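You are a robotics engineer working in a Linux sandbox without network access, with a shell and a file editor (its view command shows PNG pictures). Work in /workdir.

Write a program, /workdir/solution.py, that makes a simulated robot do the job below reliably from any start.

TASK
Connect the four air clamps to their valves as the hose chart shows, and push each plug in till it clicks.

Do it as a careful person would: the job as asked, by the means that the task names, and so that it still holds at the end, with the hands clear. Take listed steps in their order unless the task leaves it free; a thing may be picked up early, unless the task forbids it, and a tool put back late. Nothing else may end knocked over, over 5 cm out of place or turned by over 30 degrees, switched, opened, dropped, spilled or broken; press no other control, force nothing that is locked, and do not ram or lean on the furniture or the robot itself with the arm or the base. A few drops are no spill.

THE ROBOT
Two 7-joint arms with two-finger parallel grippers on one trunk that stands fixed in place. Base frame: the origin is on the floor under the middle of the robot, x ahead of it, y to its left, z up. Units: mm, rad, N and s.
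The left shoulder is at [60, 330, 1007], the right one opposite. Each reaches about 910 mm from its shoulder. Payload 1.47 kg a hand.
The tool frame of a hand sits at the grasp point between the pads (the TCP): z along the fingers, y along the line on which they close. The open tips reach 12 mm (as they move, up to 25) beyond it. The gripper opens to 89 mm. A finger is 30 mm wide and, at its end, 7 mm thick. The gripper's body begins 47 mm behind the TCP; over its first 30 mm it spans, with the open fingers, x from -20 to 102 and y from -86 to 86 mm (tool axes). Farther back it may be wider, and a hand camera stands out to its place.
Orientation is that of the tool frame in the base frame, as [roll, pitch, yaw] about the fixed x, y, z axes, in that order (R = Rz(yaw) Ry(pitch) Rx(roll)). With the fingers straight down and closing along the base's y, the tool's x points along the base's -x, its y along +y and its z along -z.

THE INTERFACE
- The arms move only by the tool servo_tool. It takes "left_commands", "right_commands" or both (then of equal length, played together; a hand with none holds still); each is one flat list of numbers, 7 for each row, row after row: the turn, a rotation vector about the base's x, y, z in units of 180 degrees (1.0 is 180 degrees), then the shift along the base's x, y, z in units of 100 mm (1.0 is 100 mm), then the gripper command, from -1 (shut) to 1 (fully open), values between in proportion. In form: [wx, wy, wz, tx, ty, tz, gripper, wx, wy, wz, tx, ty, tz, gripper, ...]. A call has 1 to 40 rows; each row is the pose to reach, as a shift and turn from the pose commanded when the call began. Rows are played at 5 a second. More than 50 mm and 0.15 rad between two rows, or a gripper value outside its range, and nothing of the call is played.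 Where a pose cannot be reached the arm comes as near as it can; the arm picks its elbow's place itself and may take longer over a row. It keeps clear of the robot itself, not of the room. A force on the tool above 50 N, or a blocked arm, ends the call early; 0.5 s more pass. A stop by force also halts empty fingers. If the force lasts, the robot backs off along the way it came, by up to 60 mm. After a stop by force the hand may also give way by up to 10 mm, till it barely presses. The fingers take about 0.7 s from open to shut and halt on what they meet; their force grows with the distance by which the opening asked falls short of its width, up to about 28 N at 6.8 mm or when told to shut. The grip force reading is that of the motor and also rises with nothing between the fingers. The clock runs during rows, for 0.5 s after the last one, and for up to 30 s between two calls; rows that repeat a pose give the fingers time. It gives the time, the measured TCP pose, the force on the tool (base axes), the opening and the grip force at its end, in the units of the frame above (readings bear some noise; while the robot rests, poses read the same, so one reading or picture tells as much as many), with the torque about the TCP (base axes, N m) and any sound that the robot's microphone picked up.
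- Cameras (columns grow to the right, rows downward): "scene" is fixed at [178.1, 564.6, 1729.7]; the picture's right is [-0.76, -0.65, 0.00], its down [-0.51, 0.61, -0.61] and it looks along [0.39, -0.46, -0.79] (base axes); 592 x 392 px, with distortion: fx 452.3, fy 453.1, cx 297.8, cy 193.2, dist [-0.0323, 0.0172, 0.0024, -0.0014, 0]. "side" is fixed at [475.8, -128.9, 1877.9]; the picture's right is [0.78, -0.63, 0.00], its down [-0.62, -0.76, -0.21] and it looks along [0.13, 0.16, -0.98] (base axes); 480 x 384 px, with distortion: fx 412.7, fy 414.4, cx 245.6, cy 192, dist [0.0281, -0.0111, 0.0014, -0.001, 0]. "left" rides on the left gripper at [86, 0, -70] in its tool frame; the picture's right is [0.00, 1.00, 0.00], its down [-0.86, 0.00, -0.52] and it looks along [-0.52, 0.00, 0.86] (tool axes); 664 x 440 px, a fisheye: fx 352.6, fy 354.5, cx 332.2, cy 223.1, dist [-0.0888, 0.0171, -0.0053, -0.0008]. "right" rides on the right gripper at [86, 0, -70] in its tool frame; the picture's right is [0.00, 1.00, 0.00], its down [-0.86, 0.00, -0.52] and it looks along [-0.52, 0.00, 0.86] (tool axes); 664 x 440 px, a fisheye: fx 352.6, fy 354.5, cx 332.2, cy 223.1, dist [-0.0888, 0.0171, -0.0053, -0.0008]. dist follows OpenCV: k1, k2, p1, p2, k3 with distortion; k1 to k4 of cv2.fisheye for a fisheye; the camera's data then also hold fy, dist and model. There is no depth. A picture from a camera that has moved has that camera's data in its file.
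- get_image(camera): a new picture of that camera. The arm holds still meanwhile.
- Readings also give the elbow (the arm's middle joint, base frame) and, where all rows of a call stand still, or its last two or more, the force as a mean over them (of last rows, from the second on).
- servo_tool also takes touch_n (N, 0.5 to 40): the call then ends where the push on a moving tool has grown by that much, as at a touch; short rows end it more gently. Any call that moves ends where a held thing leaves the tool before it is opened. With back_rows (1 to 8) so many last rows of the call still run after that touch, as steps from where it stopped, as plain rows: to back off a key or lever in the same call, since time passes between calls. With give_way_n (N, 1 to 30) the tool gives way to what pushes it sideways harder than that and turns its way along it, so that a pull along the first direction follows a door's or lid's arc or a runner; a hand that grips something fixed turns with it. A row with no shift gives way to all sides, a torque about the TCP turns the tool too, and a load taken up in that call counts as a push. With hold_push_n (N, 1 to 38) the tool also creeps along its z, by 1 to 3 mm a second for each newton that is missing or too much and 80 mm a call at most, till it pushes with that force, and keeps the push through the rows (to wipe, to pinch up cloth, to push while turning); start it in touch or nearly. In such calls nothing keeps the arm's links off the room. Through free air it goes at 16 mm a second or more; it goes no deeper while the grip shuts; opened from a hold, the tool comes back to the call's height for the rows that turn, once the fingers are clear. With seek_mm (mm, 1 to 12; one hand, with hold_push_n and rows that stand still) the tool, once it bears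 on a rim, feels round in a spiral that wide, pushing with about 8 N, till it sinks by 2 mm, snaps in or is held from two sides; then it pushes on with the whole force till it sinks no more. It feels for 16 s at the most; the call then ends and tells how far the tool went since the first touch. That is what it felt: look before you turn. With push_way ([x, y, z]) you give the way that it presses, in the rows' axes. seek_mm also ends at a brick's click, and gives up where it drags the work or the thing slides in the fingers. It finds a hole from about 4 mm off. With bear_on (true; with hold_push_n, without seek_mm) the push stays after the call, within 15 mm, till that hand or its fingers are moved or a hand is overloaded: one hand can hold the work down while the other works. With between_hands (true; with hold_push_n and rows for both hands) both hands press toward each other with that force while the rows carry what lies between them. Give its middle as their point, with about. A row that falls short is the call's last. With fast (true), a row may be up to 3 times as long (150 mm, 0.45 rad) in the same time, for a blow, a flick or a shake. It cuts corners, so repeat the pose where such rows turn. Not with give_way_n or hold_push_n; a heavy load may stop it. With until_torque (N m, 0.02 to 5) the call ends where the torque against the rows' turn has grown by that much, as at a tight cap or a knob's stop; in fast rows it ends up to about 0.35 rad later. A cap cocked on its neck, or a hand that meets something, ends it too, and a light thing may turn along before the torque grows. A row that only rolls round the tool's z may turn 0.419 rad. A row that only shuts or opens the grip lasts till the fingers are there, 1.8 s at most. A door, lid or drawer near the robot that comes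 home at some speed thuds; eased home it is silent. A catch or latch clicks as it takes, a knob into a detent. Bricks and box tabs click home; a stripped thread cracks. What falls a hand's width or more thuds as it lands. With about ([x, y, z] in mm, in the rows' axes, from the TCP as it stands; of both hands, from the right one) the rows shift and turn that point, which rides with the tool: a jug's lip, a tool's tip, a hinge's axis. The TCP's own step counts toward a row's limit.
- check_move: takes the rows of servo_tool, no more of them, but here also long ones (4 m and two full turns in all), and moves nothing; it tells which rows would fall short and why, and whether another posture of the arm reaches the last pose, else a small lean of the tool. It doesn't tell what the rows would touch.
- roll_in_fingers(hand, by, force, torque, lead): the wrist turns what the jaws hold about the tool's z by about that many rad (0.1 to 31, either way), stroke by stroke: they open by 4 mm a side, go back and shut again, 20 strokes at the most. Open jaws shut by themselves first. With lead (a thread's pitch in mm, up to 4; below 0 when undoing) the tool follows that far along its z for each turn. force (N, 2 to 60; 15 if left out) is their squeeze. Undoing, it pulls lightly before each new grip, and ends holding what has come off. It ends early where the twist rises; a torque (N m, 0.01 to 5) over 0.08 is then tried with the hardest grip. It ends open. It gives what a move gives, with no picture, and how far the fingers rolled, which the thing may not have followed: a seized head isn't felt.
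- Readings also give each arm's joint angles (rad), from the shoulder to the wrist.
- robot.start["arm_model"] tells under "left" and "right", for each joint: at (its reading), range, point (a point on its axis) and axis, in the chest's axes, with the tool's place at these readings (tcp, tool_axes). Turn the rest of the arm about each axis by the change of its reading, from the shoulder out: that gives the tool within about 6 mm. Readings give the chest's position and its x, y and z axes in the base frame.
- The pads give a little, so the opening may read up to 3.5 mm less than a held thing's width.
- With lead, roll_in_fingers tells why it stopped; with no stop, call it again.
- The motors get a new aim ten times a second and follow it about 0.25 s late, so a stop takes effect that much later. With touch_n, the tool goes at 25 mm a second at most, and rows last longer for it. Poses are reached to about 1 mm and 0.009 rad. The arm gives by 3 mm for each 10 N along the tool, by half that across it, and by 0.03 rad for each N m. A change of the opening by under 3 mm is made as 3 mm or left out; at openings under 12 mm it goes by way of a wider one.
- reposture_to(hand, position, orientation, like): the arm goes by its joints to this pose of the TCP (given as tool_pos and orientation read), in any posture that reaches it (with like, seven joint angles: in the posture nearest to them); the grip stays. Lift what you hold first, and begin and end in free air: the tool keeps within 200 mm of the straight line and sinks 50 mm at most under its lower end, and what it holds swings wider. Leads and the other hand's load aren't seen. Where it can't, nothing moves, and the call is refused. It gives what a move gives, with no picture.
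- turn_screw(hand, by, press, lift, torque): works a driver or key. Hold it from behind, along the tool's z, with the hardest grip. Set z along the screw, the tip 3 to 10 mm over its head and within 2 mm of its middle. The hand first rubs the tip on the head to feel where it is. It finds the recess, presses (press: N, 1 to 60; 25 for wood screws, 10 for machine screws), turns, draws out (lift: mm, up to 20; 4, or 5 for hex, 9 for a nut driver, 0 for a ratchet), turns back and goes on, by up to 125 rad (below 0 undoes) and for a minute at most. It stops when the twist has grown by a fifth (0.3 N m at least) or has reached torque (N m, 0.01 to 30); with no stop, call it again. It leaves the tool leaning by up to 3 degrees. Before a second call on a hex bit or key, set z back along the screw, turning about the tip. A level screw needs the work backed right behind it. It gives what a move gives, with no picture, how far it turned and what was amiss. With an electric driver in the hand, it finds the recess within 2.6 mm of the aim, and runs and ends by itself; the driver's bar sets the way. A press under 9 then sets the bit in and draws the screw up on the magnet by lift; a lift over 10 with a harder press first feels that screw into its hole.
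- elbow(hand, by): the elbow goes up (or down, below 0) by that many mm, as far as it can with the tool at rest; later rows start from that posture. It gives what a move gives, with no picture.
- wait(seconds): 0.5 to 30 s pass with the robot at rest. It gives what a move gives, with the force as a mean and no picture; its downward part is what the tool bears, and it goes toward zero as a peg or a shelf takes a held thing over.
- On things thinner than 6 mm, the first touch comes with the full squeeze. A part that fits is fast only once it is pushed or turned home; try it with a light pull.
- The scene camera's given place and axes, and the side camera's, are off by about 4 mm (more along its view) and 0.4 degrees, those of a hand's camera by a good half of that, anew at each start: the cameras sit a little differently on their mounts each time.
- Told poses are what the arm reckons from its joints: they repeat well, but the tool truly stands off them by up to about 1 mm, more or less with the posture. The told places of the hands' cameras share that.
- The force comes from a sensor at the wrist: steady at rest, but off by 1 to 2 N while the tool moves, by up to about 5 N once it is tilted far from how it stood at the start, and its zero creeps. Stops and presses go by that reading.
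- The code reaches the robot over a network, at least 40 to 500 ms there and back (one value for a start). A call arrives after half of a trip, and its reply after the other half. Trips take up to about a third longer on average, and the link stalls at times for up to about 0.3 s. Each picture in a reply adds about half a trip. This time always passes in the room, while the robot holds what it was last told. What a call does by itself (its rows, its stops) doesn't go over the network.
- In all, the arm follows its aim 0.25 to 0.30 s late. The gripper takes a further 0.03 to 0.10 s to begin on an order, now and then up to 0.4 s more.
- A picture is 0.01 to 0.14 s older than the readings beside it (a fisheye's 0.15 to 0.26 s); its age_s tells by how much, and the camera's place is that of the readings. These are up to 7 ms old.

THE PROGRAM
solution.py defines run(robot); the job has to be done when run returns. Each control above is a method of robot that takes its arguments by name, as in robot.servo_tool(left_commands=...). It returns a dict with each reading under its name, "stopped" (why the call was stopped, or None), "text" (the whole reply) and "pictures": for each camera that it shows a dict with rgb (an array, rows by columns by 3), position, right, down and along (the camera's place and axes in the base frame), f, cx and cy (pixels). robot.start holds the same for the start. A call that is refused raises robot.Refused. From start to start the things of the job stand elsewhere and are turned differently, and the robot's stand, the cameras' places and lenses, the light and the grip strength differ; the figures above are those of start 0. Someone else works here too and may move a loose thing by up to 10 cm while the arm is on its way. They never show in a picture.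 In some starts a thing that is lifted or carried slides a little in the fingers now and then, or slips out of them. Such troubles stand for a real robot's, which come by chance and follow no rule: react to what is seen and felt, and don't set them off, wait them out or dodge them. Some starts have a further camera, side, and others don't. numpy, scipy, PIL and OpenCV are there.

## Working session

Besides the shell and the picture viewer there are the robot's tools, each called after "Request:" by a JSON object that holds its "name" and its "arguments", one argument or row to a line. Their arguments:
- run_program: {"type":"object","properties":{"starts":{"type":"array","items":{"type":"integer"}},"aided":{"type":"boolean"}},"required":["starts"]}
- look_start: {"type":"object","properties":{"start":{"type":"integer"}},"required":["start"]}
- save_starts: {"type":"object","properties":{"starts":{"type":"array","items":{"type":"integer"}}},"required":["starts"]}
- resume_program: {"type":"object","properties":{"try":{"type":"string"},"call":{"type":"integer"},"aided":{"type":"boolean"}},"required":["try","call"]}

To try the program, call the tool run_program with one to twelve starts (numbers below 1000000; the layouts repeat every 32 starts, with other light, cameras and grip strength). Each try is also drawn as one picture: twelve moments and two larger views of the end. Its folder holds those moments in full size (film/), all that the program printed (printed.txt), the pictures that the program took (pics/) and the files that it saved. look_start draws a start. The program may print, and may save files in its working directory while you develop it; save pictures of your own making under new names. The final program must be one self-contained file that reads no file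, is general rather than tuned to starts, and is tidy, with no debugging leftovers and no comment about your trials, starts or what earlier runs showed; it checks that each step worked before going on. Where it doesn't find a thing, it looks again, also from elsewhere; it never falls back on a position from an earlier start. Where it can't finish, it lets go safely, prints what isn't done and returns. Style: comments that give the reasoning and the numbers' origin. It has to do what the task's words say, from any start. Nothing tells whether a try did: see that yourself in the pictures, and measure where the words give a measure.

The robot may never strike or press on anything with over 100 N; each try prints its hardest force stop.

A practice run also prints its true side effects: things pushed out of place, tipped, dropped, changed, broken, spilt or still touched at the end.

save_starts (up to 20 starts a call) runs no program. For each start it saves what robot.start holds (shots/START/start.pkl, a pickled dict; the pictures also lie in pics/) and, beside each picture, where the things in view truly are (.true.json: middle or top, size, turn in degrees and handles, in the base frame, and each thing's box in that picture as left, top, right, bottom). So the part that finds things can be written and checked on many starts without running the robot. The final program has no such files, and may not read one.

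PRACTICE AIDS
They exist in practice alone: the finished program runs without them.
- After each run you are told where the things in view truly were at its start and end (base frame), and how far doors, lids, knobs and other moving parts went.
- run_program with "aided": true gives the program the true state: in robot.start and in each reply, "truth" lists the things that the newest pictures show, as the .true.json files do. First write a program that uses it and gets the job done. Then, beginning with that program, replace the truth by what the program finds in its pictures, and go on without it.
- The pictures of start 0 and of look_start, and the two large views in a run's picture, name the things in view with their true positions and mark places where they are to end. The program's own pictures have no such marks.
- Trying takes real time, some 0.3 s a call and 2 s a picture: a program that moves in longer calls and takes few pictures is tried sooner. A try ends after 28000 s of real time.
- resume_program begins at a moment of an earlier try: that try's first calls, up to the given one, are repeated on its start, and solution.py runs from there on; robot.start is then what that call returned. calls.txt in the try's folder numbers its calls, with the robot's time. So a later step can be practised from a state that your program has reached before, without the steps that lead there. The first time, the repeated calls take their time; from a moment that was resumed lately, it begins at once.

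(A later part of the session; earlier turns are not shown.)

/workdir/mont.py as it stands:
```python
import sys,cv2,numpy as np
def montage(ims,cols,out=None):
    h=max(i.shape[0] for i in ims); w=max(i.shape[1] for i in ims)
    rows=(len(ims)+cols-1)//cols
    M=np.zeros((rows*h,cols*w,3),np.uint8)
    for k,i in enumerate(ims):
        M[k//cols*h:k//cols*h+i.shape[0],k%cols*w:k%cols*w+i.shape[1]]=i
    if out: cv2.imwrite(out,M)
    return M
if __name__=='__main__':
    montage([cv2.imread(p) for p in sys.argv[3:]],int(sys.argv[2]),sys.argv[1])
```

Request:
{"name": "run_program", "arguments": {
  "starts": [294,299,280,295,271,288,293,272,273,283,286,270]
}}

```text
start 294: the program ran to its end; ended at 2155 s after 1406 calls; force stops 1, the hardest at 50 N; side effects: none; picture: runs/050_start294/film.png
truly, at the start (base frame, mm): blue hose middle [580.0, 416.0, 743.0]; blue hose plug middle [607.0, 312.0, 746.0], turned 94.0 degrees; blue hose plug middle [569.0, 309.0, 746.0], turned 94.0 degrees; yellow hose middle [614.0, -338.0, 744.0]; yellow hose plug middle [598.0, -235.0, 746.0], turned -166.0 degrees; yellow hose plug middle [562.0, -242.0, 746.0], turned 175.0 degrees; blue hose middle [674.0, -369.0, 745.0]; blue hose plug middle [688.0, -261.0, 746.0], turned -46.0 degrees; blue hose plug middle [666.0, -268.0, 746.0], turned -88.0 degrees; yellow hose middle [698.0, 351.0, 743.0]; yellow hose plug middle [694.0, 244.0, 746.0], turned 77.0 degrees; yellow hose plug middle [657.0, 252.0, 746.0], turned 77.0 degrees; blue hose middle [865.0, 275.0, 743.0]; blue hose plug middle [850.0, 169.0, 746.0], turned 141.0 degrees; blue hose plug middle [814.0, 180.0, 746.0], turned 145.0 degrees; yellow hose middle [713.0, -357.0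, 744.0]
truly, at the end (base frame, mm): blue hose middle [700.0, 94.0, 812.0]; blue hose plug middle [624.0, 168.0, 806.0], turned -176.0 degrees; blue hose plug middle [712.0, 8.0, 806.0], turned 127.0 degrees; yellow hose middle [699.0, -57.0, 817.0]; yellow hose plug middle [625.0, -108.0, 806.0], turned -4.0 degrees; yellow hose plug middle [712.0, 52.0, 806.0], turned -34.0 degrees; blue hose middle [685.0, 10.0, 809.0]; blue hose plug middle [624.0, -73.0, 807.0], turned -2.0 degrees; blue hose plug middle [712.0, 88.0, 806.0], turned 54.0 degrees; yellow hose middle [692.0, 59.0, 822.0]; yellow hose plug middle [625.0, 132.0, 806.0], turned 172.0 degrees; yellow hose plug middle [712.0, -29.0, 807.0], turned 154.0 degrees; blue hose middle [717.0, 119.0, 832.0]; blue hose plug middle [712.0, 168.0, 806.0], turned -166.0 degrees; blue hose plug middle [625.0, 88.0, 806.0], turned 125.0 degrees; yellow hose middle [667.0, -121.0, 856.0]
end t=2154 real=2208 calls=1406

start 299: the program ran to its end; ended at 1825 s after 1275 calls; force stops 0; side effects: none; picture: runs/050_start299/film.png
truly, at the start (base frame, mm): blue hose middle [642.0, 199.0, 743.0]; blue hose plug middle [621.0, 94.0, 746.0], turned 69.0 degrees; blue hose plug middle [586.0, 108.0, 746.0], turned 68.0 degrees; yellow hose middle [608.0, -489.0, 744.0]; yellow hose plug middle [626.0, -387.0, 746.0], turned -56.0 degrees; yellow hose plug middle [589.0, -379.0, 746.0], turned 50.0 degrees; blue hose middle [660.0, -509.0, 745.0]; blue hose plug middle [701.0, -406.0, 746.0], turned 141.0 degrees; blue hose plug middle [662.0, -406.0, 746.0], turned -9.0 degrees; yellow hose middle [777.0, 88.0, 743.0]; yellow hose plug middle [822.0, -4.0, 746.0], turned 110.0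 degrees; yellow hose plug middle [785.0, -15.0, 746.0], turned 32.0 degrees; blue hose middle [769.0, 279.0, 743.0]; blue hose plug middle [761.0, 172.0, 746.0], turned 91.0 degrees; blue hose plug middle [724.0, 181.0, 746.0], turned 75.0 degrees; yellow hose middle [747.0, -438.0, 744.0]
truly, at the end (base frame, mm): blue hose middle [693.0, -54.0, 813.0]; blue hose plug middle [624.0, 18.0, 806.0], turned -157.0 degrees; blue hose plug middle [712.0, -142.0, 806.0], turned 133.0 degrees; yellow hose middle [702.0, -184.0, 813.0]; yellow hose plug middle [625.0, -258.0, 806.0], turned -25.0 degrees; yellow hose plug middle [712.0, -98.0, 806.0], turned -2.0 degrees; blue hose middle [700.0, -148.0, 845.0]; blue hose plug middle [624.0, -222.0, 806.0], turned -16.0 degrees; blue hose plug middle [711.0, -62.0, 807.0], turned 43.0 degrees; yellow hose middle [706.0, -82.0, 807.0]; yellow hose plug middle [625.0, -18.0, 806.0], turned -146.0 degrees; yellow hose plug middle [712.0, -178.0, 806.0], turned 154.0 degrees; blue hose middle [690.0, -38.0, 895.0]; blue hose plug middle [712.0, 18.0, 806.0], turned -165.0 degrees; blue hose plug middle [625.0, -62.0, 806.0], turned 153.0 degrees; yellow hose middle [674.0, -223.0, 836.0]
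end t=1825 real=1937 calls=1275

start 280: the program ran to its end; ended at 1842 s after 1144 calls; force stops 1, the hardest at 50 N; side effects: none; picture: runs/050_start280/film.png
truly, at the start (base frame, mm): blue hose middle [558.0, 364.0, 743.0]; blue hose plug middle [592.0, 262.0, 746.0], turned 98.0 degrees; blue hose plug middle [554.0, 257.0, 746.0], turned 98.0 degrees; yellow hose middle [625.0, -300.0, 744.0]; yellow hose plug middle [611.0, -195.0, 746.0], turned -167.0 degrees; yellow hose plug middle [579.0, -203.0, 746.0], turned -180.0 degrees; blue hose middle [683.0, -343.0, 744.0]; blue hose plug middle [696.0, -230.0, 746.0], turned 88.0 degrees; blue hose plug middle [668.0, -248.0, 746.0], turned -97.0 degrees; yellow hose middle [653.0, 349.0, 743.0]; yellow hose plug middle [680.0, 245.0, 746.0], turned 94.0 degrees; yellow hose plug middle [642.0, 243.0, 746.0], turned 94.0 degrees; blue hose middle [741.0, 363.0, 743.0]; blue hose plug middle [772.0, 260.0, 746.0], turned 97.0 degrees; blue hose plug middle [734.0, 256.0, 746.0], turned 96.0 degrees; yellow hose middle [742.0, -351.0, 743.0]
truly, at the end (base frame, mm): blue hose middle [702.0, 94.0, 811.0]; blue hose plug middle [625.0, 168.0, 806.0], turned -170.0 degrees; blue hose plug middle [712.0, 8.0, 806.0], turned 131.0 degrees; yellow hose middle [691.0, -51.0, 891.0]; yellow hose plug middle [711.0, -108.0, 806.0], turned -14.0 degrees; yellow hose plug middle [625.0, -28.0, 806.0], turned 55.0 degrees; blue hose middle [679.0, 9.0, 810.0]; blue hose plug middle [624.0, -73.0, 806.0], turned -7.0 degrees; blue hose plug middle [712.0, 88.0, 806.0], turned 50.0 degrees; yellow hose middle [707.0, 65.0, 815.0]; yellow hose plug middle [625.0, 132.0, 806.0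], turned -174.0 degrees; yellow hose plug middle [712.0, -28.0, 806.0], turned 136.0 degrees; blue hose middle [712.0, 93.0, 841.0]; blue hose plug middle [712.0, 168.0, 806.0], turned -164.0 degrees; blue hose plug middle [625.0, 88.0, 806.0], turned 103.0 degrees; yellow hose middle [706.0, -55.0, 816.0]
end t=1842 real=1872 calls=1144

start 295: the program ran to its end; ended at 1637 s after 1253 calls; force stops 0; side effects: none; picture: runs/050_start295/film.png
truly, at the start (base frame, mm): blue hose middle [527.0, 230.0, 743.0]; blue hose plug middle [567.0, 130.0, 746.0], turned 102.0 degrees; blue hose plug middle [529.0, 122.0, 746.0], turned 101.0 degrees; yellow hose middle [604.0, -479.0, 745.0]; yellow hose plug middle [565.0, -377.0, 746.0], turned 30.0 degrees; yellow hose plug middle [551.0, -392.0, 746.0], turned 45.0 degrees; blue hose middle [646.0, -488.0, 743.0]; blue hose plug middle [675.0, -387.0, 746.0], turned 77.0 degrees; blue hose plug middle [646.0, -381.0, 746.0], turned 91.0 degrees; yellow hose middle [710.0, 254.0, 743.0]; yellow hose plug middle [704.0, 147.0, 746.0], turned 76.0 degrees; yellow hose plug middle [667.0, 155.0, 746.0], turned 76.0 degrees; blue hose middle [773.0, 209.0, 743.0]; blue hose plug middle [782.0, 102.0, 746.0], turned 84.0 degrees; blue hose plug middle [744.0, 106.0, 746.0], turned 84.0 degrees; yellow hose middle [705.0, -495.0, 743.0]
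truly, at the end (base frame, mm): blue hose middle [706.0, -56.0, 825.0]; blue hose plug middle [625.0, 18.0, 806.0], turned -175.0 degrees; blue hose plug middle [712.0, -142.0, 806.0], turned 123.0 degrees; yellow hose middle [699.0, -185.0, 823.0]; yellow hose plug middle [624.0, -258.0, 806.0], turned -22.0 degrees; yellow hose plug middle [711.0, -98.0, 807.0], turned 54.0 degrees; blue hose middle [651.0, -490.0, 743.0]; blue hose plug middle [675.0, -387.0, 746.0], turned 98.0 degrees; blue hose plug middle [653.0, -384.0, 746.0], turned 51.0 degrees; yellow hose middle [708.0, -83.0, 817.0]; yellow hose plug middle [625.0, -18.0, 806.0], turned -146.0 degrees; yellow hose plug middle [712.0, -178.0, 806.0], turned 98.0 degrees; blue hose middle [773.0, 209.0, 743.0]; blue hose plug middle [782.0, 102.0, 746.0], turned 84.0 degrees; blue hose plug middle [744.0, 106.0, 746.0], turned 84.0 degrees; yellow hose middle [756.0, -331.0, 791.0]
trying again: a hose's second plug is not in sight
trying again: the plug is no longer there
trying again: the plug is no longer there
trying again: the plug is no longer there
trying again: the plug is no longer there
trying again: the plug is no longer there
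trying again: the plug is no longer there
trying again: the plug is no longer there
trying again: the plug is no longer there
trying again: the plug is no longer there
trying again: the plug is no longer there
trying again: the plug is no longer there
trying again: the plug is no longer there
trying again: the plug is no longer there
trying again: the plug is no longer there
trying again: the plug is no longer there
trying again: the plug is no longer there
trying again: the plug is no longer there
trying again: the plug is no longer there
trying again: the plug is no longer there
trying again: the plug is no longer there
trying again: the plug is no longer there
trying again: the plug is no longer there
trying again: the plug is no longer there
trying again: the plug is no longer there
not done, no plug in: clamp 2 blue, clamp 2 yellow, clamp 3 blue, clamp 3 yellow, valve 1 blue, valve 1 yellow, valve 4 blue
end t=1637 real=1615 calls=1253

start 271: the program ran to its end; ended at 1723 s after 1238 calls; force stops 0; side effects: none; picture: runs/050_start271/film.png
truly, at the start (base frame, mm): blue hose middle [577.0, 333.0, 743.0]; blue hose plug middle [564.0, 226.0, 746.0], turned 73.0 degrees; blue hose plug middle [528.0, 237.0, 746.0], turned 73.0 degrees; yellow hose middle [609.0, -375.0, 743.0]; yellow hose plug middle [598.0, -275.0, 746.0], turned 24.0 degrees; yellow hose plug middle [564.0, -272.0, 746.0], turned 35.0 degrees; blue hose middle [657.0, -367.0, 743.0]; blue hose plug middle [690.0, -260.0, 746.0], turned 125.0 degrees; blue hose plug middle [653.0, -265.0, 746.0], turned -164.0 degrees; yellow hose middle [695.0, 330.0, 743.0]; yellow hose plug middle [690.0, 223.0, 746.0], turned 77.0 degrees; yellow hose plug middle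 [652.0, 232.0, 746.0], turned 77.0 degrees; blue hose middle [830.0, 220.0, 743.0]; blue hose plug middle [823.0, 113.0, 746.0], turned 61.0 degrees; blue hose plug middle [786.0, 122.0, 746.0], turned 63.0 degrees; yellow hose middle [807.0, -273.0, 746.0]
truly, at the end (base frame, mm): blue hose middle [698.0, 45.0, 812.0]; blue hose plug middle [625.0, 117.0, 806.0], turned -148.0 degrees; blue hose plug middle [712.0, -42.0, 806.0], turned 126.0 degrees; yellow hose middle [696.0, -101.0, 819.0]; yellow hose plug middle [624.0, -158.0, 806.0], turned 163.0 degrees; yellow hose plug middle [712.0, 2.0, 806.0], turned 25.0 degrees; blue hose middle [674.0, -38.0, 812.0]; blue hose plug middle [624.0, -123.0, 806.0], turned 35.0 degrees; blue hose plug middle [712.0, 38.0, 806.0], turned 54.0 degrees; yellow hose middle [690.0, 5.0, 815.0]; yellow hose plug middle [624.0, 82.0, 807.0], turned -166.0 degrees; yellow hose plug middle [713.0, -78.0, 807.0], turned 152.0 degrees; blue hose middle [709.0, 57.0, 854.0]; blue hose plug middle [712.0, 118.0, 806.0], turned -163.0 degrees; blue hose plug middle [625.0, 38.0, 806.0], turned 155.0 degrees; yellow hose middle [639.0, -160.0, 830.0]
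end t=1723 real=1923 calls=1238

start 288: the program ran to its end; ended at 2098 s after 1298 calls; force stops 0; side effects: none; picture: runs/050_start288/film.png
truly, at the start (base frame, mm): blue hose middle [618.0, 442.0, 743.0]; blue hose plug middle [582.0, 342.0, 746.0], turned 105.0 degrees; blue hose plug middle [548.0, 360.0, 746.0], turned 52.0 degrees; yellow hose middle [549.0, -259.0, 743.0]; yellow hose plug middle [571.0, -154.0, 746.0], turned 88.0 degrees; yellow hose plug middle [533.0, -153.0, 746.0], turned 88.0 degrees; blue hose middle [664.0, -245.0, 743.0]; blue hose plug middle [660.0, -138.0, 746.0], turned 102.0 degrees; blue hose plug middle [623.0, -146.0, 746.0], turned 102.0 degrees; yellow hose middle [721.0, 461.0, 744.0]; yellow hose plug middle [724.0, 357.0, 746.0], turned -84.0 degrees; yellow hose plug middle [683.0, 364.0, 746.0], turned -109.0 degrees; blue hose middle [836.0, 311.0, 743.0]; blue hose plug middle [817.0, 205.0, 746.0], turned 3.0 degrees; blue hose plug middle [781.0, 219.0, 746.0], turned 41.0 degrees; yellow hose middle [833.0, -189.0, 743.0]
truly, at the end (base frame, mm): blue hose middle [701.0, 145.0, 815.0]; blue hose plug middle [625.0, 218.0, 806.0], turned -173.0 degrees; blue hose plug middle [712.0, 58.0, 806.0], turned 132.0 degrees; yellow hose middle [692.0, 16.0, 809.0]; yellow hose plug middle [625.0, -58.0, 806.0], turned -11.0 degrees; yellow hose plug middle [712.0, 102.0, 806.0], turned 32.0 degrees; blue hose middle [688.0, 52.0, 818.0]; blue hose plug middle [624.0, -22.0, 806.0], turned -27.0 degrees; blue hose plug middle [712.0, 138.0, 806.0], turned 57.0 degrees; yellow hose middle [694.0, 111.0, 821.0]; yellow hose plug middle [712.0, 22.0, 806.0], turned -25.0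 degrees; yellow hose plug middle [625.0, 182.0, 806.0], turned -3.0 degrees; blue hose middle [664.0, 231.0, 847.0]; blue hose plug middle [712.0, 218.0, 806.0], turned 163.0 degrees; blue hose plug middle [625.0, 138.0, 806.0], turned 130.0 degrees; yellow hose middle [630.0, -50.0, 853.0]
trying again: the right arm fell short of a pose (None)
end t=2098 real=2143 calls=1298

start 293: the program ran to its end; ended at 1592 s after 1209 calls; force stops 0; side effects: none; picture: runs/050_start293/film.png
truly, at the start (base frame, mm): blue hose middle [610.0, 324.0, 743.0]; blue hose plug middle [617.0, 217.0, 746.0], turned 84.0 degrees; blue hose plug middle [580.0, 222.0, 746.0], turned 83.0 degrees; yellow hose middle [518.0, -333.0, 743.0]; yellow hose plug middle [558.0, -234.0, 746.0], turned 78.0 degrees; yellow hose plug middle [521.0, -226.0, 746.0], turned 78.0 degrees; blue hose middle [657.0, -397.0, 743.0]; blue hose plug middle [682.0, -294.0, 746.0], turned 87.0 degrees; blue hose plug middle [644.0, -291.0, 746.0], turned 86.0 degrees; yellow hose middle [755.0, 219.0, 743.0]; yellow hose plug middle [825.0, 138.0, 746.0], turned 101.0 degrees; yellow hose plug middle [792.0, 119.0, 746.0], turned 82.0 degrees; blue hose middle [717.0, 321.0, 744.0]; blue hose plug middle [756.0, 222.0, 746.0], turned -78.0 degrees; blue hose plug middle [723.0, 214.0, 746.0], turned -80.0 degrees; yellow hose middle [770.0, -346.0, 743.0]
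truly, at the end (base frame, mm): blue hose middle [693.0, 44.0, 812.0]; blue hose plug middle [625.0, 118.0, 806.0], turned -148.0 degrees; blue hose plug middle [712.0, -42.0, 806.0], turned 135.0 degrees; yellow hose middle [700.0, -87.0, 815.0]; yellow hose plug middle [625.0, -158.0, 807.0], turned -7.0 degrees; yellow hose plug middle [712.0, 2.0, 806.0], turned 43.0 degrees; blue hose middle [704.0, -59.0, 820.0]; blue hose plug middle [624.0, -122.0, 806.0], turned -8.0 degrees; blue hose plug middle [712.0, 38.0, 806.0], turned 45.0 degrees; yellow hose middle [684.0, 28.0, 894.0]; yellow hose plug middle [712.0, 82.0, 806.0], turned 163.0 degrees; yellow hose plug middle [625.0, 2.0, 806.0], turned 124.0 degrees; blue hose middle [695.0, 40.0, 841.0]; blue hose plug middle [712.0, 118.0, 806.0], turned -153.0 degrees; blue hose plug middle [625.0, 38.0, 806.0], turned 123.0 degrees; yellow hose middle [707.0, -83.0, 850.0]
end t=1592 real=1770 calls=1209

start 272: the program ran to its end; ended at 2051 s after 1357 calls; force stops 0; side effects: none; picture: runs/050_start272/film.png
truly, at the start (base frame, mm): blue hose middle [550.0, 325.0, 743.0]; blue hose plug middle [579.0, 221.0, 746.0], turned 95.0 degrees; blue hose plug middle [541.0, 218.0, 746.0], turned 95.0 degrees; yellow hose middle [555.0, -375.0, 743.0]; yellow hose plug middle [562.0, -268.0, 746.0], turned 96.0 degrees; yellow hose plug middle [524.0, -272.0, 746.0], turned 96.0 degrees; blue hose middle [657.0, -372.0, 743.0]; blue hose plug middle [702.0, -275.0, 746.0], turned 75.0 degrees; blue hose plug middle [665.0, -266.0, 746.0], turned 75.0 degrees; yellow hose middle [664.0, 306.0, 743.0]; yellow hose plug middle [664.0, 198.0, 746.0], turned 79.0 degrees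; yellow hose plug middle [627.0, 205.0, 746.0], turned 79.0 degrees; blue hose middle [814.0, 203.0, 743.0]; blue hose plug middle [814.0, 93.0, 746.0], turned 86.0 degrees; blue hose plug middle [781.0, 113.0, 746.0], turned 39.0 degrees; yellow hose middle [791.0, -225.0, 743.0]
truly, at the end (base frame, mm): blue hose middle [691.0, 46.0, 813.0]; blue hose plug middle [625.0, 118.0, 806.0], turned -165.0 degrees; blue hose plug middle [712.0, -42.0, 806.0], turned 149.0 degrees; yellow hose middle [697.0, -86.0, 812.0]; yellow hose plug middle [625.0, -158.0, 806.0], turned -3.0 degrees; yellow hose plug middle [712.0, 2.0, 806.0], turned 47.0 degrees; blue hose middle [703.0, -58.0, 817.0]; blue hose plug middle [624.0, -122.0, 807.0], turned -5.0 degrees; blue hose plug middle [712.0, 38.0, 806.0], turned 42.0 degrees; yellow hose middle [687.0, 16.0, 825.0]; yellow hose plug middle [624.0, 82.0, 807.0], turned -148.0 degrees; yellow hose plug middle [712.0, -78.0, 807.0], turned 153.0 degrees; blue hose middle [649.0, 132.0, 853.0]; blue hose plug middle [624.0, 38.0, 806.0], turned -144.0 degrees; blue hose plug middle [712.0, 118.0, 806.0], turned 164.0 degrees; yellow hose middle [703.0, -80.0, 851.0]
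end t=2051 real=2154 calls=1357

start 273: the program ran to its end; ended at 1774 s after 1244 calls; force stops 0; side effects: none; picture: runs/050_start273/film.png
truly, at the start (base frame, mm): blue hose middle [603.0, 318.0, 743.0]; blue hose plug middle [621.0, 212.0, 746.0], turned 90.0 degrees; blue hose plug middle [583.0, 213.0, 746.0], turned 89.0 degrees; yellow hose middle [566.0, -352.0, 743.0]; yellow hose plug middle [585.0, -247.0, 746.0], turned 89.0 degrees; yellow hose plug middle [547.0, -246.0, 746.0], turned 89.0 degrees; blue hose middle [671.0, -404.0, 743.0]; blue hose plug middle [698.0, -300.0, 746.0], turned 86.0 degrees; blue hose plug middle [660.0, -297.0, 746.0], turned 86.0 degrees; yellow hose middle [664.0, 335.0, 743.0]; yellow hose plug middle [699.0, 234.0, 746.0], turned 98.0 degrees; yellow hose plug middle [661.0, 228.0, 746.0], turned 99.0 degrees; blue hose middle [840.0, 259.0, 744.0]; blue hose plug middle [841.0, 150.0, 746.0], turned 36.0 degrees; blue hose plug middle [805.0, 159.0, 746.0], turned 48.0 degrees; yellow hose middle [828.0, -278.0, 743.0]
truly, at the end (base frame, mm): blue hose middle [682.0, 35.0, 822.0]; blue hose plug middle [624.0, 118.0, 807.0], turned -177.0 degrees; blue hose plug middle [712.0, -42.0, 806.0], turned 155.0 degrees; yellow hose middle [696.0, -87.0, 812.0]; yellow hose plug middle [624.0, -158.0, 806.0], turned -5.0 degrees; yellow hose plug middle [712.0, 2.0, 806.0], turned 37.0 degrees; blue hose middle [704.0, -58.0, 815.0]; blue hose plug middle [624.0, -122.0, 806.0], turned -3.0 degrees; blue hose plug middle [712.0, 38.0, 806.0], turned 35.0 degrees; yellow hose middle [694.0, 22.0, 818.0]; yellow hose plug middle [624.0, 82.0, 806.0], turned -158.0 degrees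; yellow hose plug middle [712.0, -78.0, 806.0], turned 151.0 degrees; blue hose middle [710.0, 71.0, 820.0]; blue hose plug middle [712.0, 118.0, 806.0], turned -165.0 degrees; blue hose plug middle [625.0, 38.0, 806.0], turned 124.0 degrees; yellow hose middle [670.0, -169.0, 829.0]
trying again: the fingers shut to 0.0 mm, which is not one hose
end t=1774 real=1915 calls=1244

start 283: the program ran to its end; ended at 1933 s after 1254 calls; force stops 0; side effects: none; picture: runs/050_start283/film.png
truly, at the start (base frame, mm): blue hose middle [581.0, 346.0, 743.0]; blue hose plug middle [598.0, 240.0, 746.0], turned 89.0 degrees; blue hose plug middle [560.0, 241.0, 746.0], turned 88.0 degrees; yellow hose middle [603.0, -368.0, 743.0]; yellow hose plug middle [617.0, -261.0, 746.0], turned 92.0 degrees; yellow hose plug middle [580.0, -263.0, 746.0], turned 92.0 degrees; blue hose middle [843.0, -227.0, 743.0]; blue hose plug middle [836.0, -120.0, 746.0], turned 111.0 degrees; blue hose plug middle [799.0, -129.0, 746.0], turned 91.0 degrees; yellow hose middle [680.0, 319.0, 743.0]; yellow hose plug middle [690.0, 213.0, 746.0], turned 84.0 degrees; yellow hose plug middle [652.0, 216.0, 746.0], turned 85.0 degrees; blue hose middle [761.0, 374.0, 743.0]; blue hose plug middle [779.0, 268.0, 746.0], turned 89.0 degrees; blue hose plug middle [741.0, 269.0, 746.0], turned 89.0 degrees; yellow hose middle [731.0, -356.0, 743.0]
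truly, at the end (base frame, mm): blue hose middle [676.0, 39.0, 818.0]; blue hose plug middle [624.0, 118.0, 806.0], turned -173.0 degrees; blue hose plug middle [712.0, -42.0, 806.0], turned 132.0 degrees; yellow hose middle [688.0, -89.0, 816.0]; yellow hose plug middle [624.0, -159.0, 807.0], turned -8.0 degrees; yellow hose plug middle [712.0, 2.0, 806.0], turned 40.0 degrees; blue hose middle [681.0, -77.0, 898.0]; blue hose plug middle [712.0, -122.0, 806.0], turned -27.0 degrees; blue hose plug middle [625.0, -42.0, 806.0], turned 56.0 degrees; yellow hose middle [677.0, 0.0, 808.0]; yellow hose plug middle [624.0, 82.0, 806.0], turned -174.0 degrees; yellow hose plug middle [712.0, -78.0, 806.0], turned 152.0 degrees; blue hose middle [714.0, 67.0, 877.0]; blue hose plug middle [712.0, 118.0, 806.0], turned -138.0 degrees; blue hose plug middle [625.0, 38.0, 806.0], turned 94.0 degrees; yellow hose middle [669.0, -165.0, 820.0]
end t=1933 real=2131 calls=1254

start 286: the program ran to its end; ended at 2072 s after 1542 calls; force stops 0; side effects: none; picture: runs/050_start286/film.png
truly, at the start (base frame, mm): blue hose middle [629.0, 264.0, 744.0]; blue hose plug middle [589.0, 167.0, 746.0], turned 145.0 degrees; blue hose plug middle [575.0, 173.0, 746.0], turned 140.0 degrees; yellow hose middle [622.0, -401.0, 743.0]; yellow hose plug middle [626.0, -294.0, 746.0], turned 49.0 degrees; yellow hose plug middle [588.0, -299.0, 746.0], turned 98.0 degrees; blue hose middle [684.0, -413.0, 744.0]; blue hose plug middle [700.0, -308.0, 746.0], turned -42.0 degrees; blue hose plug middle [662.0, -308.0, 746.0], turned 31.0 degrees; yellow hose middle [675.0, 300.0, 743.0]; yellow hose plug middle [698.0, 193.0, 746.0], turned 68.0 degrees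; yellow hose plug middle [666.0, 198.0, 746.0], turned 77.0 degrees; blue hose middle [747.0, 297.0, 743.0]; blue hose plug middle [770.0, 192.0, 746.0], turned 92.0 degrees; blue hose plug middle [732.0, 191.0, 746.0], turned 92.0 degrees; yellow hose middle [737.0, -396.0, 744.0]
truly, at the end (base frame, mm): blue hose middle [700.0, 4.0, 885.0]; blue hose plug middle [712.0, 68.0, 806.0], turned -168.0 degrees; blue hose plug middle [625.0, -12.0, 806.0], turned 97.0 degrees; yellow hose middle [706.0, -135.0, 817.0]; yellow hose plug middle [625.0, -208.0, 806.0], turned -27.0 degrees; yellow hose plug middle [712.0, -48.0, 806.0], turned 43.0 degrees; blue hose middle [691.0, -98.0, 847.0]; blue hose plug middle [624.0, -172.0, 806.0], turned -14.0 degrees; blue hose plug middle [712.0, -12.0, 806.0], turned 26.0 degrees; yellow hose middle [691.0, -38.0, 823.0]; yellow hose plug middle [624.0, 32.0, 807.0], turned -161.0 degrees; yellow hose plug middle [712.0, -128.0, 806.0], turned 124.0 degrees; blue hose middle [711.0, 6.0, 817.0]; blue hose plug middle [625.0, 68.0, 806.0], turned -155.0 degrees; blue hose plug middle [712.0, -92.0, 806.0], turned 128.0 degrees; yellow hose middle [684.0, -207.0, 880.0]
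trying again: a hose's second plug is not in sight
end t=2072 real=2319 calls=1542

start 270: the program ran to its end; ended at 2193 s after 1337 calls; force stops 0; side effects: none; picture: runs/050_start270/film.png
truly, at the start (base frame, mm): blue hose middle [557.0, 338.0, 743.0]; blue hose plug middle [584.0, 234.0, 746.0], turned 94.0 degrees; blue hose plug middle [546.0, 231.0, 746.0], turned 94.0 degrees; yellow hose middle [592.0, -373.0, 743.0]; yellow hose plug middle [626.0, -271.0, 746.0], turned 81.0 degrees; yellow hose plug middle [588.0, -266.0, 746.0], turned 81.0 degrees; blue hose middle [684.0, -337.0, 743.0]; blue hose plug middle [706.0, -232.0, 746.0], turned 77.0 degrees; blue hose plug middle [668.0, -232.0, 746.0], turned 47.0 degrees; yellow hose middle [654.0, 327.0, 743.0]; yellow hose plug middle [686.0, 224.0, 746.0], turned 96.0 degrees; yellow hose plug middle [648.0, 220.0, 746.0], turned 97.0 degrees; blue hose middle [782.0, 299.0, 743.0]; blue hose plug middle [767.0, 193.0, 746.0], turned 107.0 degrees; blue hose plug middle [731.0, 205.0, 746.0], turned 46.0 degrees; yellow hose middle [736.0, -400.0, 743.0]
truly, at the end (base frame, mm): blue hose middle [675.0, 38.0, 816.0]; blue hose plug middle [624.0, 118.0, 807.0], turned -174.0 degrees; blue hose plug middle [712.0, -42.0, 806.0], turned 123.0 degrees; yellow hose middle [712.0, -92.0, 855.0]; yellow hose plug middle [712.0, -158.0, 806.0], turned -12.0 degrees; yellow hose plug middle [625.0, -78.0, 806.0], turned 47.0 degrees; blue hose middle [692.0, -52.0, 823.0]; blue hose plug middle [624.0, -123.0, 806.0], turned 4.0 degrees; blue hose plug middle [712.0, 38.0, 806.0], turned 26.0 degrees; yellow hose middle [695.0, 4.0, 818.0]; yellow hose plug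 middle [625.0, 82.0, 806.0], turned -178.0 degrees; yellow hose plug middle [712.0, -78.0, 806.0], turned 124.0 degrees; blue hose middle [712.0, 44.0, 850.0]; blue hose plug middle [712.0, 118.0, 806.0], turned -180.0 degrees; blue hose plug middle [625.0, 38.0, 806.0], turned 122.0 degrees; yellow hose middle [701.0, -86.0, 816.0]
end t=2192 real=2406 calls=1337
```

```bash
cd /workdir; python3 lg.py 050_start295 | head -60; grep -h 'offs' runs/050_*/log.txt | awk '{print $4}' | sort -n | awk '{a[NR]=$1} END{print NR; for(i=1;i<=8;i++)printf a[i]" "; print ""; print a[int(NR/4)],a[int(NR/2)],a[int(3*NR/4)]; for(i=NR-8;i<=NR;i++)printf a[i]" "}'; echo; grep -H 'force' runs/050_*/log.txt | cut -c1-220
```

```text
  72 #51 B l >C1y/35 rg y(706,157,-104|0.66) 
 150 #109 F l >V3y/40s-20 h1.8 rg rg y(649,178,116|0.70) 
 267 #195 B l >C1b/35 rg rg rg b(563,140,-80|0.90) 
 378 #282 F l >V3b/40s-10 rg rg rg b(633,209,119|0.80) 
 508 #380 B r b(846,-397,84|0.81) C4b@-103- >C4b/35s-30f160 4.0/-18 rg rg rg b(846,-397,84|0.81) 
 619 #466 F r fe=None !se's second plug is not in sight
 630 #475 F r fe=None UNPLUG [pop#482] >C4b/35 h8.0 rg
 724 #545 F r c0.54 b(610,-460,-52|0.78) V2b- TOW
 757 #562 F r c0.33 >V2b/35f167 h8.1 STR23 rg rg rg b(614,-412,-130|0.81) 
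 927 #690 B r >C4y/35f167 rg rg rg y(655,-340,63|0.62) 
1038 #776 F r >V2y/35 2.8/-20 rg y(614,-448,-122|0.76) 
1136 #845 B r >V4y/35f167 ?/-22 rg y(757,-412,66|0.60) 
1217 #907 F r !plug is no longer there
1339 #1009 F r !plug is no longer there
1409 #1068 F r c0.31 !plug is no longer there
1428 #1083 F r !plug is no longer there
190
-4.5 -4.5 -3.7 -3.6 -2.6 -2.3 -1.3 -1.3 
-0.2 0.1 0.4
1.0 1.0 1.1 1.1 1.2 1.3 2.3 2.9 5.4 
runs/050_start280/log.txt:1028.4 #643     servo 2 [691.3 162.5 811.7] F [ 1.4 -0.9  0.8] w 12.9 q [ 0.5  0.6 -0.3  1.9 -0.8  0.2 -1.9] stopped in row 2 (left hand): the force on the tool passed its limit at 50 N (the rea
runs/050_start294/log.txt: 867.7 #571     servo 2 [691.3 -29.7 812.6] F [1.5 0.6 0.6] w 11.2 q [ 0.5  0.8  0.1  1.5 -1.2  0.5 -1.6] stopped in row 2 (left hand): the force on the tool passed its limit at 50 N (the readin
```

```bash
cd /workdir && cat mm.py pc.py pc2.py; grep -v '  servo\|  wait\|  repos' runs/050_start295/log.txt | awk '$1>900 && $1<1120' | cut -c1-200 | head -70
```

```text
# mm.py out cols run:call ... : saved survey maps
import sys,glob,cv2
from mont import montage
ims=[]
for a in sys.argv[3:]:
    run,c=a.split(':'); f=min(glob.glob(f'runs/{run}/m_*.jpg'),key=lambda f:abs(int(f[-8:-4])-int(c))); im=cv2.imread(f)
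    im=cv2.resize(im,None,fx=.62,fy=.62,interpolation=cv2.INTER_AREA); cv2.putText(im,run[9:],(5,30),0,.5,(0,0,255),1); ims.append(im)
montage(ims,int(sys.argv[2]),sys.argv[1])
# pc.py out cols run:call ... : the pictures taken at these calls
import sys
from rr import *
from mont import montage
ims=[]
for a in sys.argv[3:]:
    run,c=a.split(':'); B=bycall(run); k=min(B,key=lambda x:abs(x-int(c))); im=cv2.imread(B[k]); cv2.putText(im,'%s #%d'%(run[9:],k),(5,20),0,.6,(0,0,255),2); ims.append(im)
montage(ims,int(sys.argv[2]),sys.argv[1])
# crops of the fingers in pictures at calls
import sys
from rr import *
from mont import montage
ims=[]
for a in sys.argv[3:]:
    run,c=a.split(':'); B=bycall(run); k=min(B,key=lambda x:abs(x-int(c))); im=cv2.resize(cv2.imread(B[k])[200:440,250:415],None,fx=1.6,fy=1.6,interpolation=cv2.INTER_CUBIC); cv2.putText(im,'%s #%d'%(run[9:],k),(5,20),0,.6,(0,0,255),2); ims.append(im)
montage(ims,int(sys.argv[2]),sys.argv[1])
 900.9 #668 < regrip  = [ 0.3  1.6 -0.4]
 912.9 #679 < press_home  = True
 915.9 #681 < bring r . b(614,-412,-130|0.81) (EV2b) = True
 926.9 #690 > begin r . ((C4y V2y))
 926.9 #690 plugs (b(651,-391,81|0.93) b(673,-396,85|0.81) y(538,-347,97|0.73) y(655,-340,63|0.62) y(757,-412,66|0.61) y(722,-399,68|0.59))
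 926.9 #690 < hoses = ((y(538,-347,97|0.73) y(655,-340,63|0.62)) (y(757,-412,66|0.61) y(722,-399,68|0.59)))
 926.9 #690 clutter 0.00 u 345
 926.9 #690 > pick 
 932.1 #694 plugs (y(655,-339,62|0.92) b(651,-391,79|0.86) b(671,-395,79|0.61) y(718,-404,-172|0.22))
 934.4 #697 plugs (b(651,-391,79|0.91) y(655,-339,63|0.84) b(673,-396,83|0.81) y(633,-396,-46|0.23))
 934.4 #697 < inspect  = y(655,-339,62|0.62)
 940.5 #701 < pick  = G[y(655,-339,62|0.62) 35]
 940.5 #701 errand C4y front 167 slant 35 skew 0
 952.0 #705 < sight = -0.2/-22.5
 965.7 #714 way [ 0.   0.1 -3.3]
 971.2 #719 < hole = True 0.8
 971.2 #719 offs -0.2
 971.2 #719 < straightened  = None
 983.1 #730 < hole = True 0.6
 983.1 #730 > regrip 
 986.9 #733 < regrip  = [ 0.4  1.5 -0.5]
 996.5 #741 > regrip 
1000.1 #744 < regrip  = [ 0.4  2.1 -0.7]
1010.5 #753 > regrip 
1014.1 #756 < regrip  = [ 1.   2.  -0.8]
1024.5 #765 < press_home  = True
1027.7 #767 < bring r . y(655,-340,63|0.62) (EC4y@-103 EC4y@-98 EC4y@-93) (((0.61 0.00) (0.52 0.00) (0.70 0.00) (0.61 0.17) (0.61 -0.17) (0.70 0.17) (0.70 -0.17) (0.79 0.00)) ((0.61 0.35) (0.61 -0.35)
1037.9 #776 > finish r . (C4y V2y)
1037.9 #776 plugs (b(673,-397,83|0.84) y(614,-448,-122|0.76) y(722,-399,68|0.60) y(757,-413,67|0.58) b(651,-394,86|0.47))
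1037.9 #776 anchor_cost y(614,-448,-122|0.76) 3.2
1037.9 #776 anchor_cost y(722,-399,68|0.60) 25.0
1037.9 #776 anchor_cost y(757,-413,67|0.58) 25.0
1037.9 #776 < free_end = y(614,-448,-122|0.76)
1037.9 #776 clutter 0.02 u 345
1037.9 #776 > pick 
1051.2 #782 plugs (y(613,-448,-121|0.92))
1053.6 #785 plugs (y(613,-448,-120|0.88) b(668,-407,-121|0.26) b(666,-425,-119|0.22))
1053.6 #785 < inspect  = y(613,-448,-121|0.76)
1059.6 #789 < pick  = G[y(613,-448,-121|0.76) 35]
1059.6 #789 errand V2y front 175 slant 35 skew 0
1073.3 #793 < sight = 2.8/-20.0
1088.1 #803 way [ 0.   0.3 -3.3]
1092.6 #807 < hole = True 0.8
1092.6 #807 offs -0.3
1092.6 #807 < straightened  = None
1105.6 #819 < hole = True 0.5
1105.6 #819 > regrip 
1110.0 #822 < regrip  = [ 0.5  2.2 -1. ]
```

```bash
cd /workdir && grep -v '  servo\|  wait\|  repos' runs/050_start295/log.txt | awk '$1>1210 && $1<1430' | cut -c1-190 | grep -v 'anchor_cost' | head -60; python3 mm.py v/a.png 3 050_start295:845 050_start295:907 050_start295:1009
```

```text
1217.0 #907 > finish r . (V4y C3y)
1217.0 #907 plugs (b(673,-396,84|0.84) b(651,-393,84|0.79) y(671,-436,-140|0.67))
1217.0 #907 < free_end = y(671,-436,-140|0.67)
1217.0 #907 clutter 0.26 u 345
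1217.0 #907 > pick 
1222.0 #911 plugs (b(652,-393,85|0.99) b(673,-396,85|0.78) y(668,-429,94|0.52))
1222.0 #911 ! inspect the plug is no longer there
1222.0 #911 ! pick the plug is no longer there
1222.0 #911 ! bring the plug is no longer there
1222.0 #911 ! finish the plug is no longer there
1222.0 #911 PRINT trying again: the plug is no longer there
1234.7 #921 > finish r . (V4y C3y)
1234.7 #921 plugs (b(672,-396,83|0.92) b(651,-393,83|0.89) y(672,-435,-138|0.78))
1234.7 #921 < free_end = y(672,-435,-138|0.78)
1234.7 #921 clutter 0.22 u 345
1234.7 #921 > pick 
1240.9 #926 plugs (b(652,-393,85|0.98) b(673,-396,85|0.80) y(668,-429,95|0.54))
1240.9 #926 ! inspect the plug is no longer there
1240.9 #926 ! pick the plug is no longer there
1240.9 #926 ! bring the plug is no longer there
1240.9 #926 ! finish the plug is no longer there
1240.9 #926 PRINT trying again: the plug is no longer there
1252.5 #936 > finish r . (V4y C3y)
1252.5 #936 plugs (b(651,-393,83|0.90) b(673,-396,83|0.80) y(671,-438,-138|0.60))
1252.5 #936 < free_end = y(671,-438,-138|0.60)
1252.5 #936 clutter 0.30 u 345
1252.5 #936 > pick 
1258.4 #941 plugs (b(652,-394,85|0.98) b(673,-396,85|0.75) y(668,-429,102|0.53))
1258.4 #941 ! inspect the plug is no longer there
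1258.4 #941 ! pick the plug is no longer there
1258.4 #941 ! bring the plug is no longer there
1258.4 #941 ! finish the plug is no longer there
1258.4 #941 PRINT trying again: the plug is no longer there
1269.8 #951 > finish r . (V4y C3y)
1269.8 #951 plugs (b(673,-396,84|0.84) b(651,-393,84|0.84) y(671,-436,-137|0.65))
1269.8 #951 < free_end = y(671,-436,-137|0.65)
1269.8 #951 clutter 0.27 u 345
1269.8 #951 > pick 
1274.7 #955 plugs (b(652,-393,86|0.97) b(673,-396,86|0.78) y(668,-429,102|0.54))
1274.7 #955 ! inspect the plug is no longer there
1274.7 #955 ! pick the plug is no longer there
1274.7 #955 ! bring the plug is no longer there
1274.7 #955 ! finish the plug is no longer there
1274.7 #955 PRINT trying again: the plug is no longer there
1287.0 #965 > finish r . (V4y C3y)
1287.0 #965 plugs (b(673,-396,83|0.85) y(672,-435,-140|0.80) b(651,-393,83|0.78))
1287.0 #965 < free_end = y(672,-435,-140|0.80)
1287.0 #965 clutter 0.13 u 345
1287.0 #965 > pick 
1293.1 #970 plugs (b(652,-393,85|0.97) b(673,-396,85|0.79) y(668,-429,95|0.55))
1293.1 #970 ! inspect the plug is no longer there
1293.1 #970 ! pick the plug is no longer there
1293.1 #970 ! bring the plug is no longer there
1293.1 #970 ! finish the plug is no longer there
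1293.1 #970 PRINT trying again: the plug is no longer there
1304.8 #980 > finish r . (V4y C3y)
1304.8 #980 plugs (b(651,-393,84|0.89) b(673,-397,84|0.86) y(670,-437,-138|0.61))
1304.8 #980 < free_end = y(670,-437,-138|0.61)
1304.8 #980 clutter 0.24 u 345
1304.8 #980 > pick 
```

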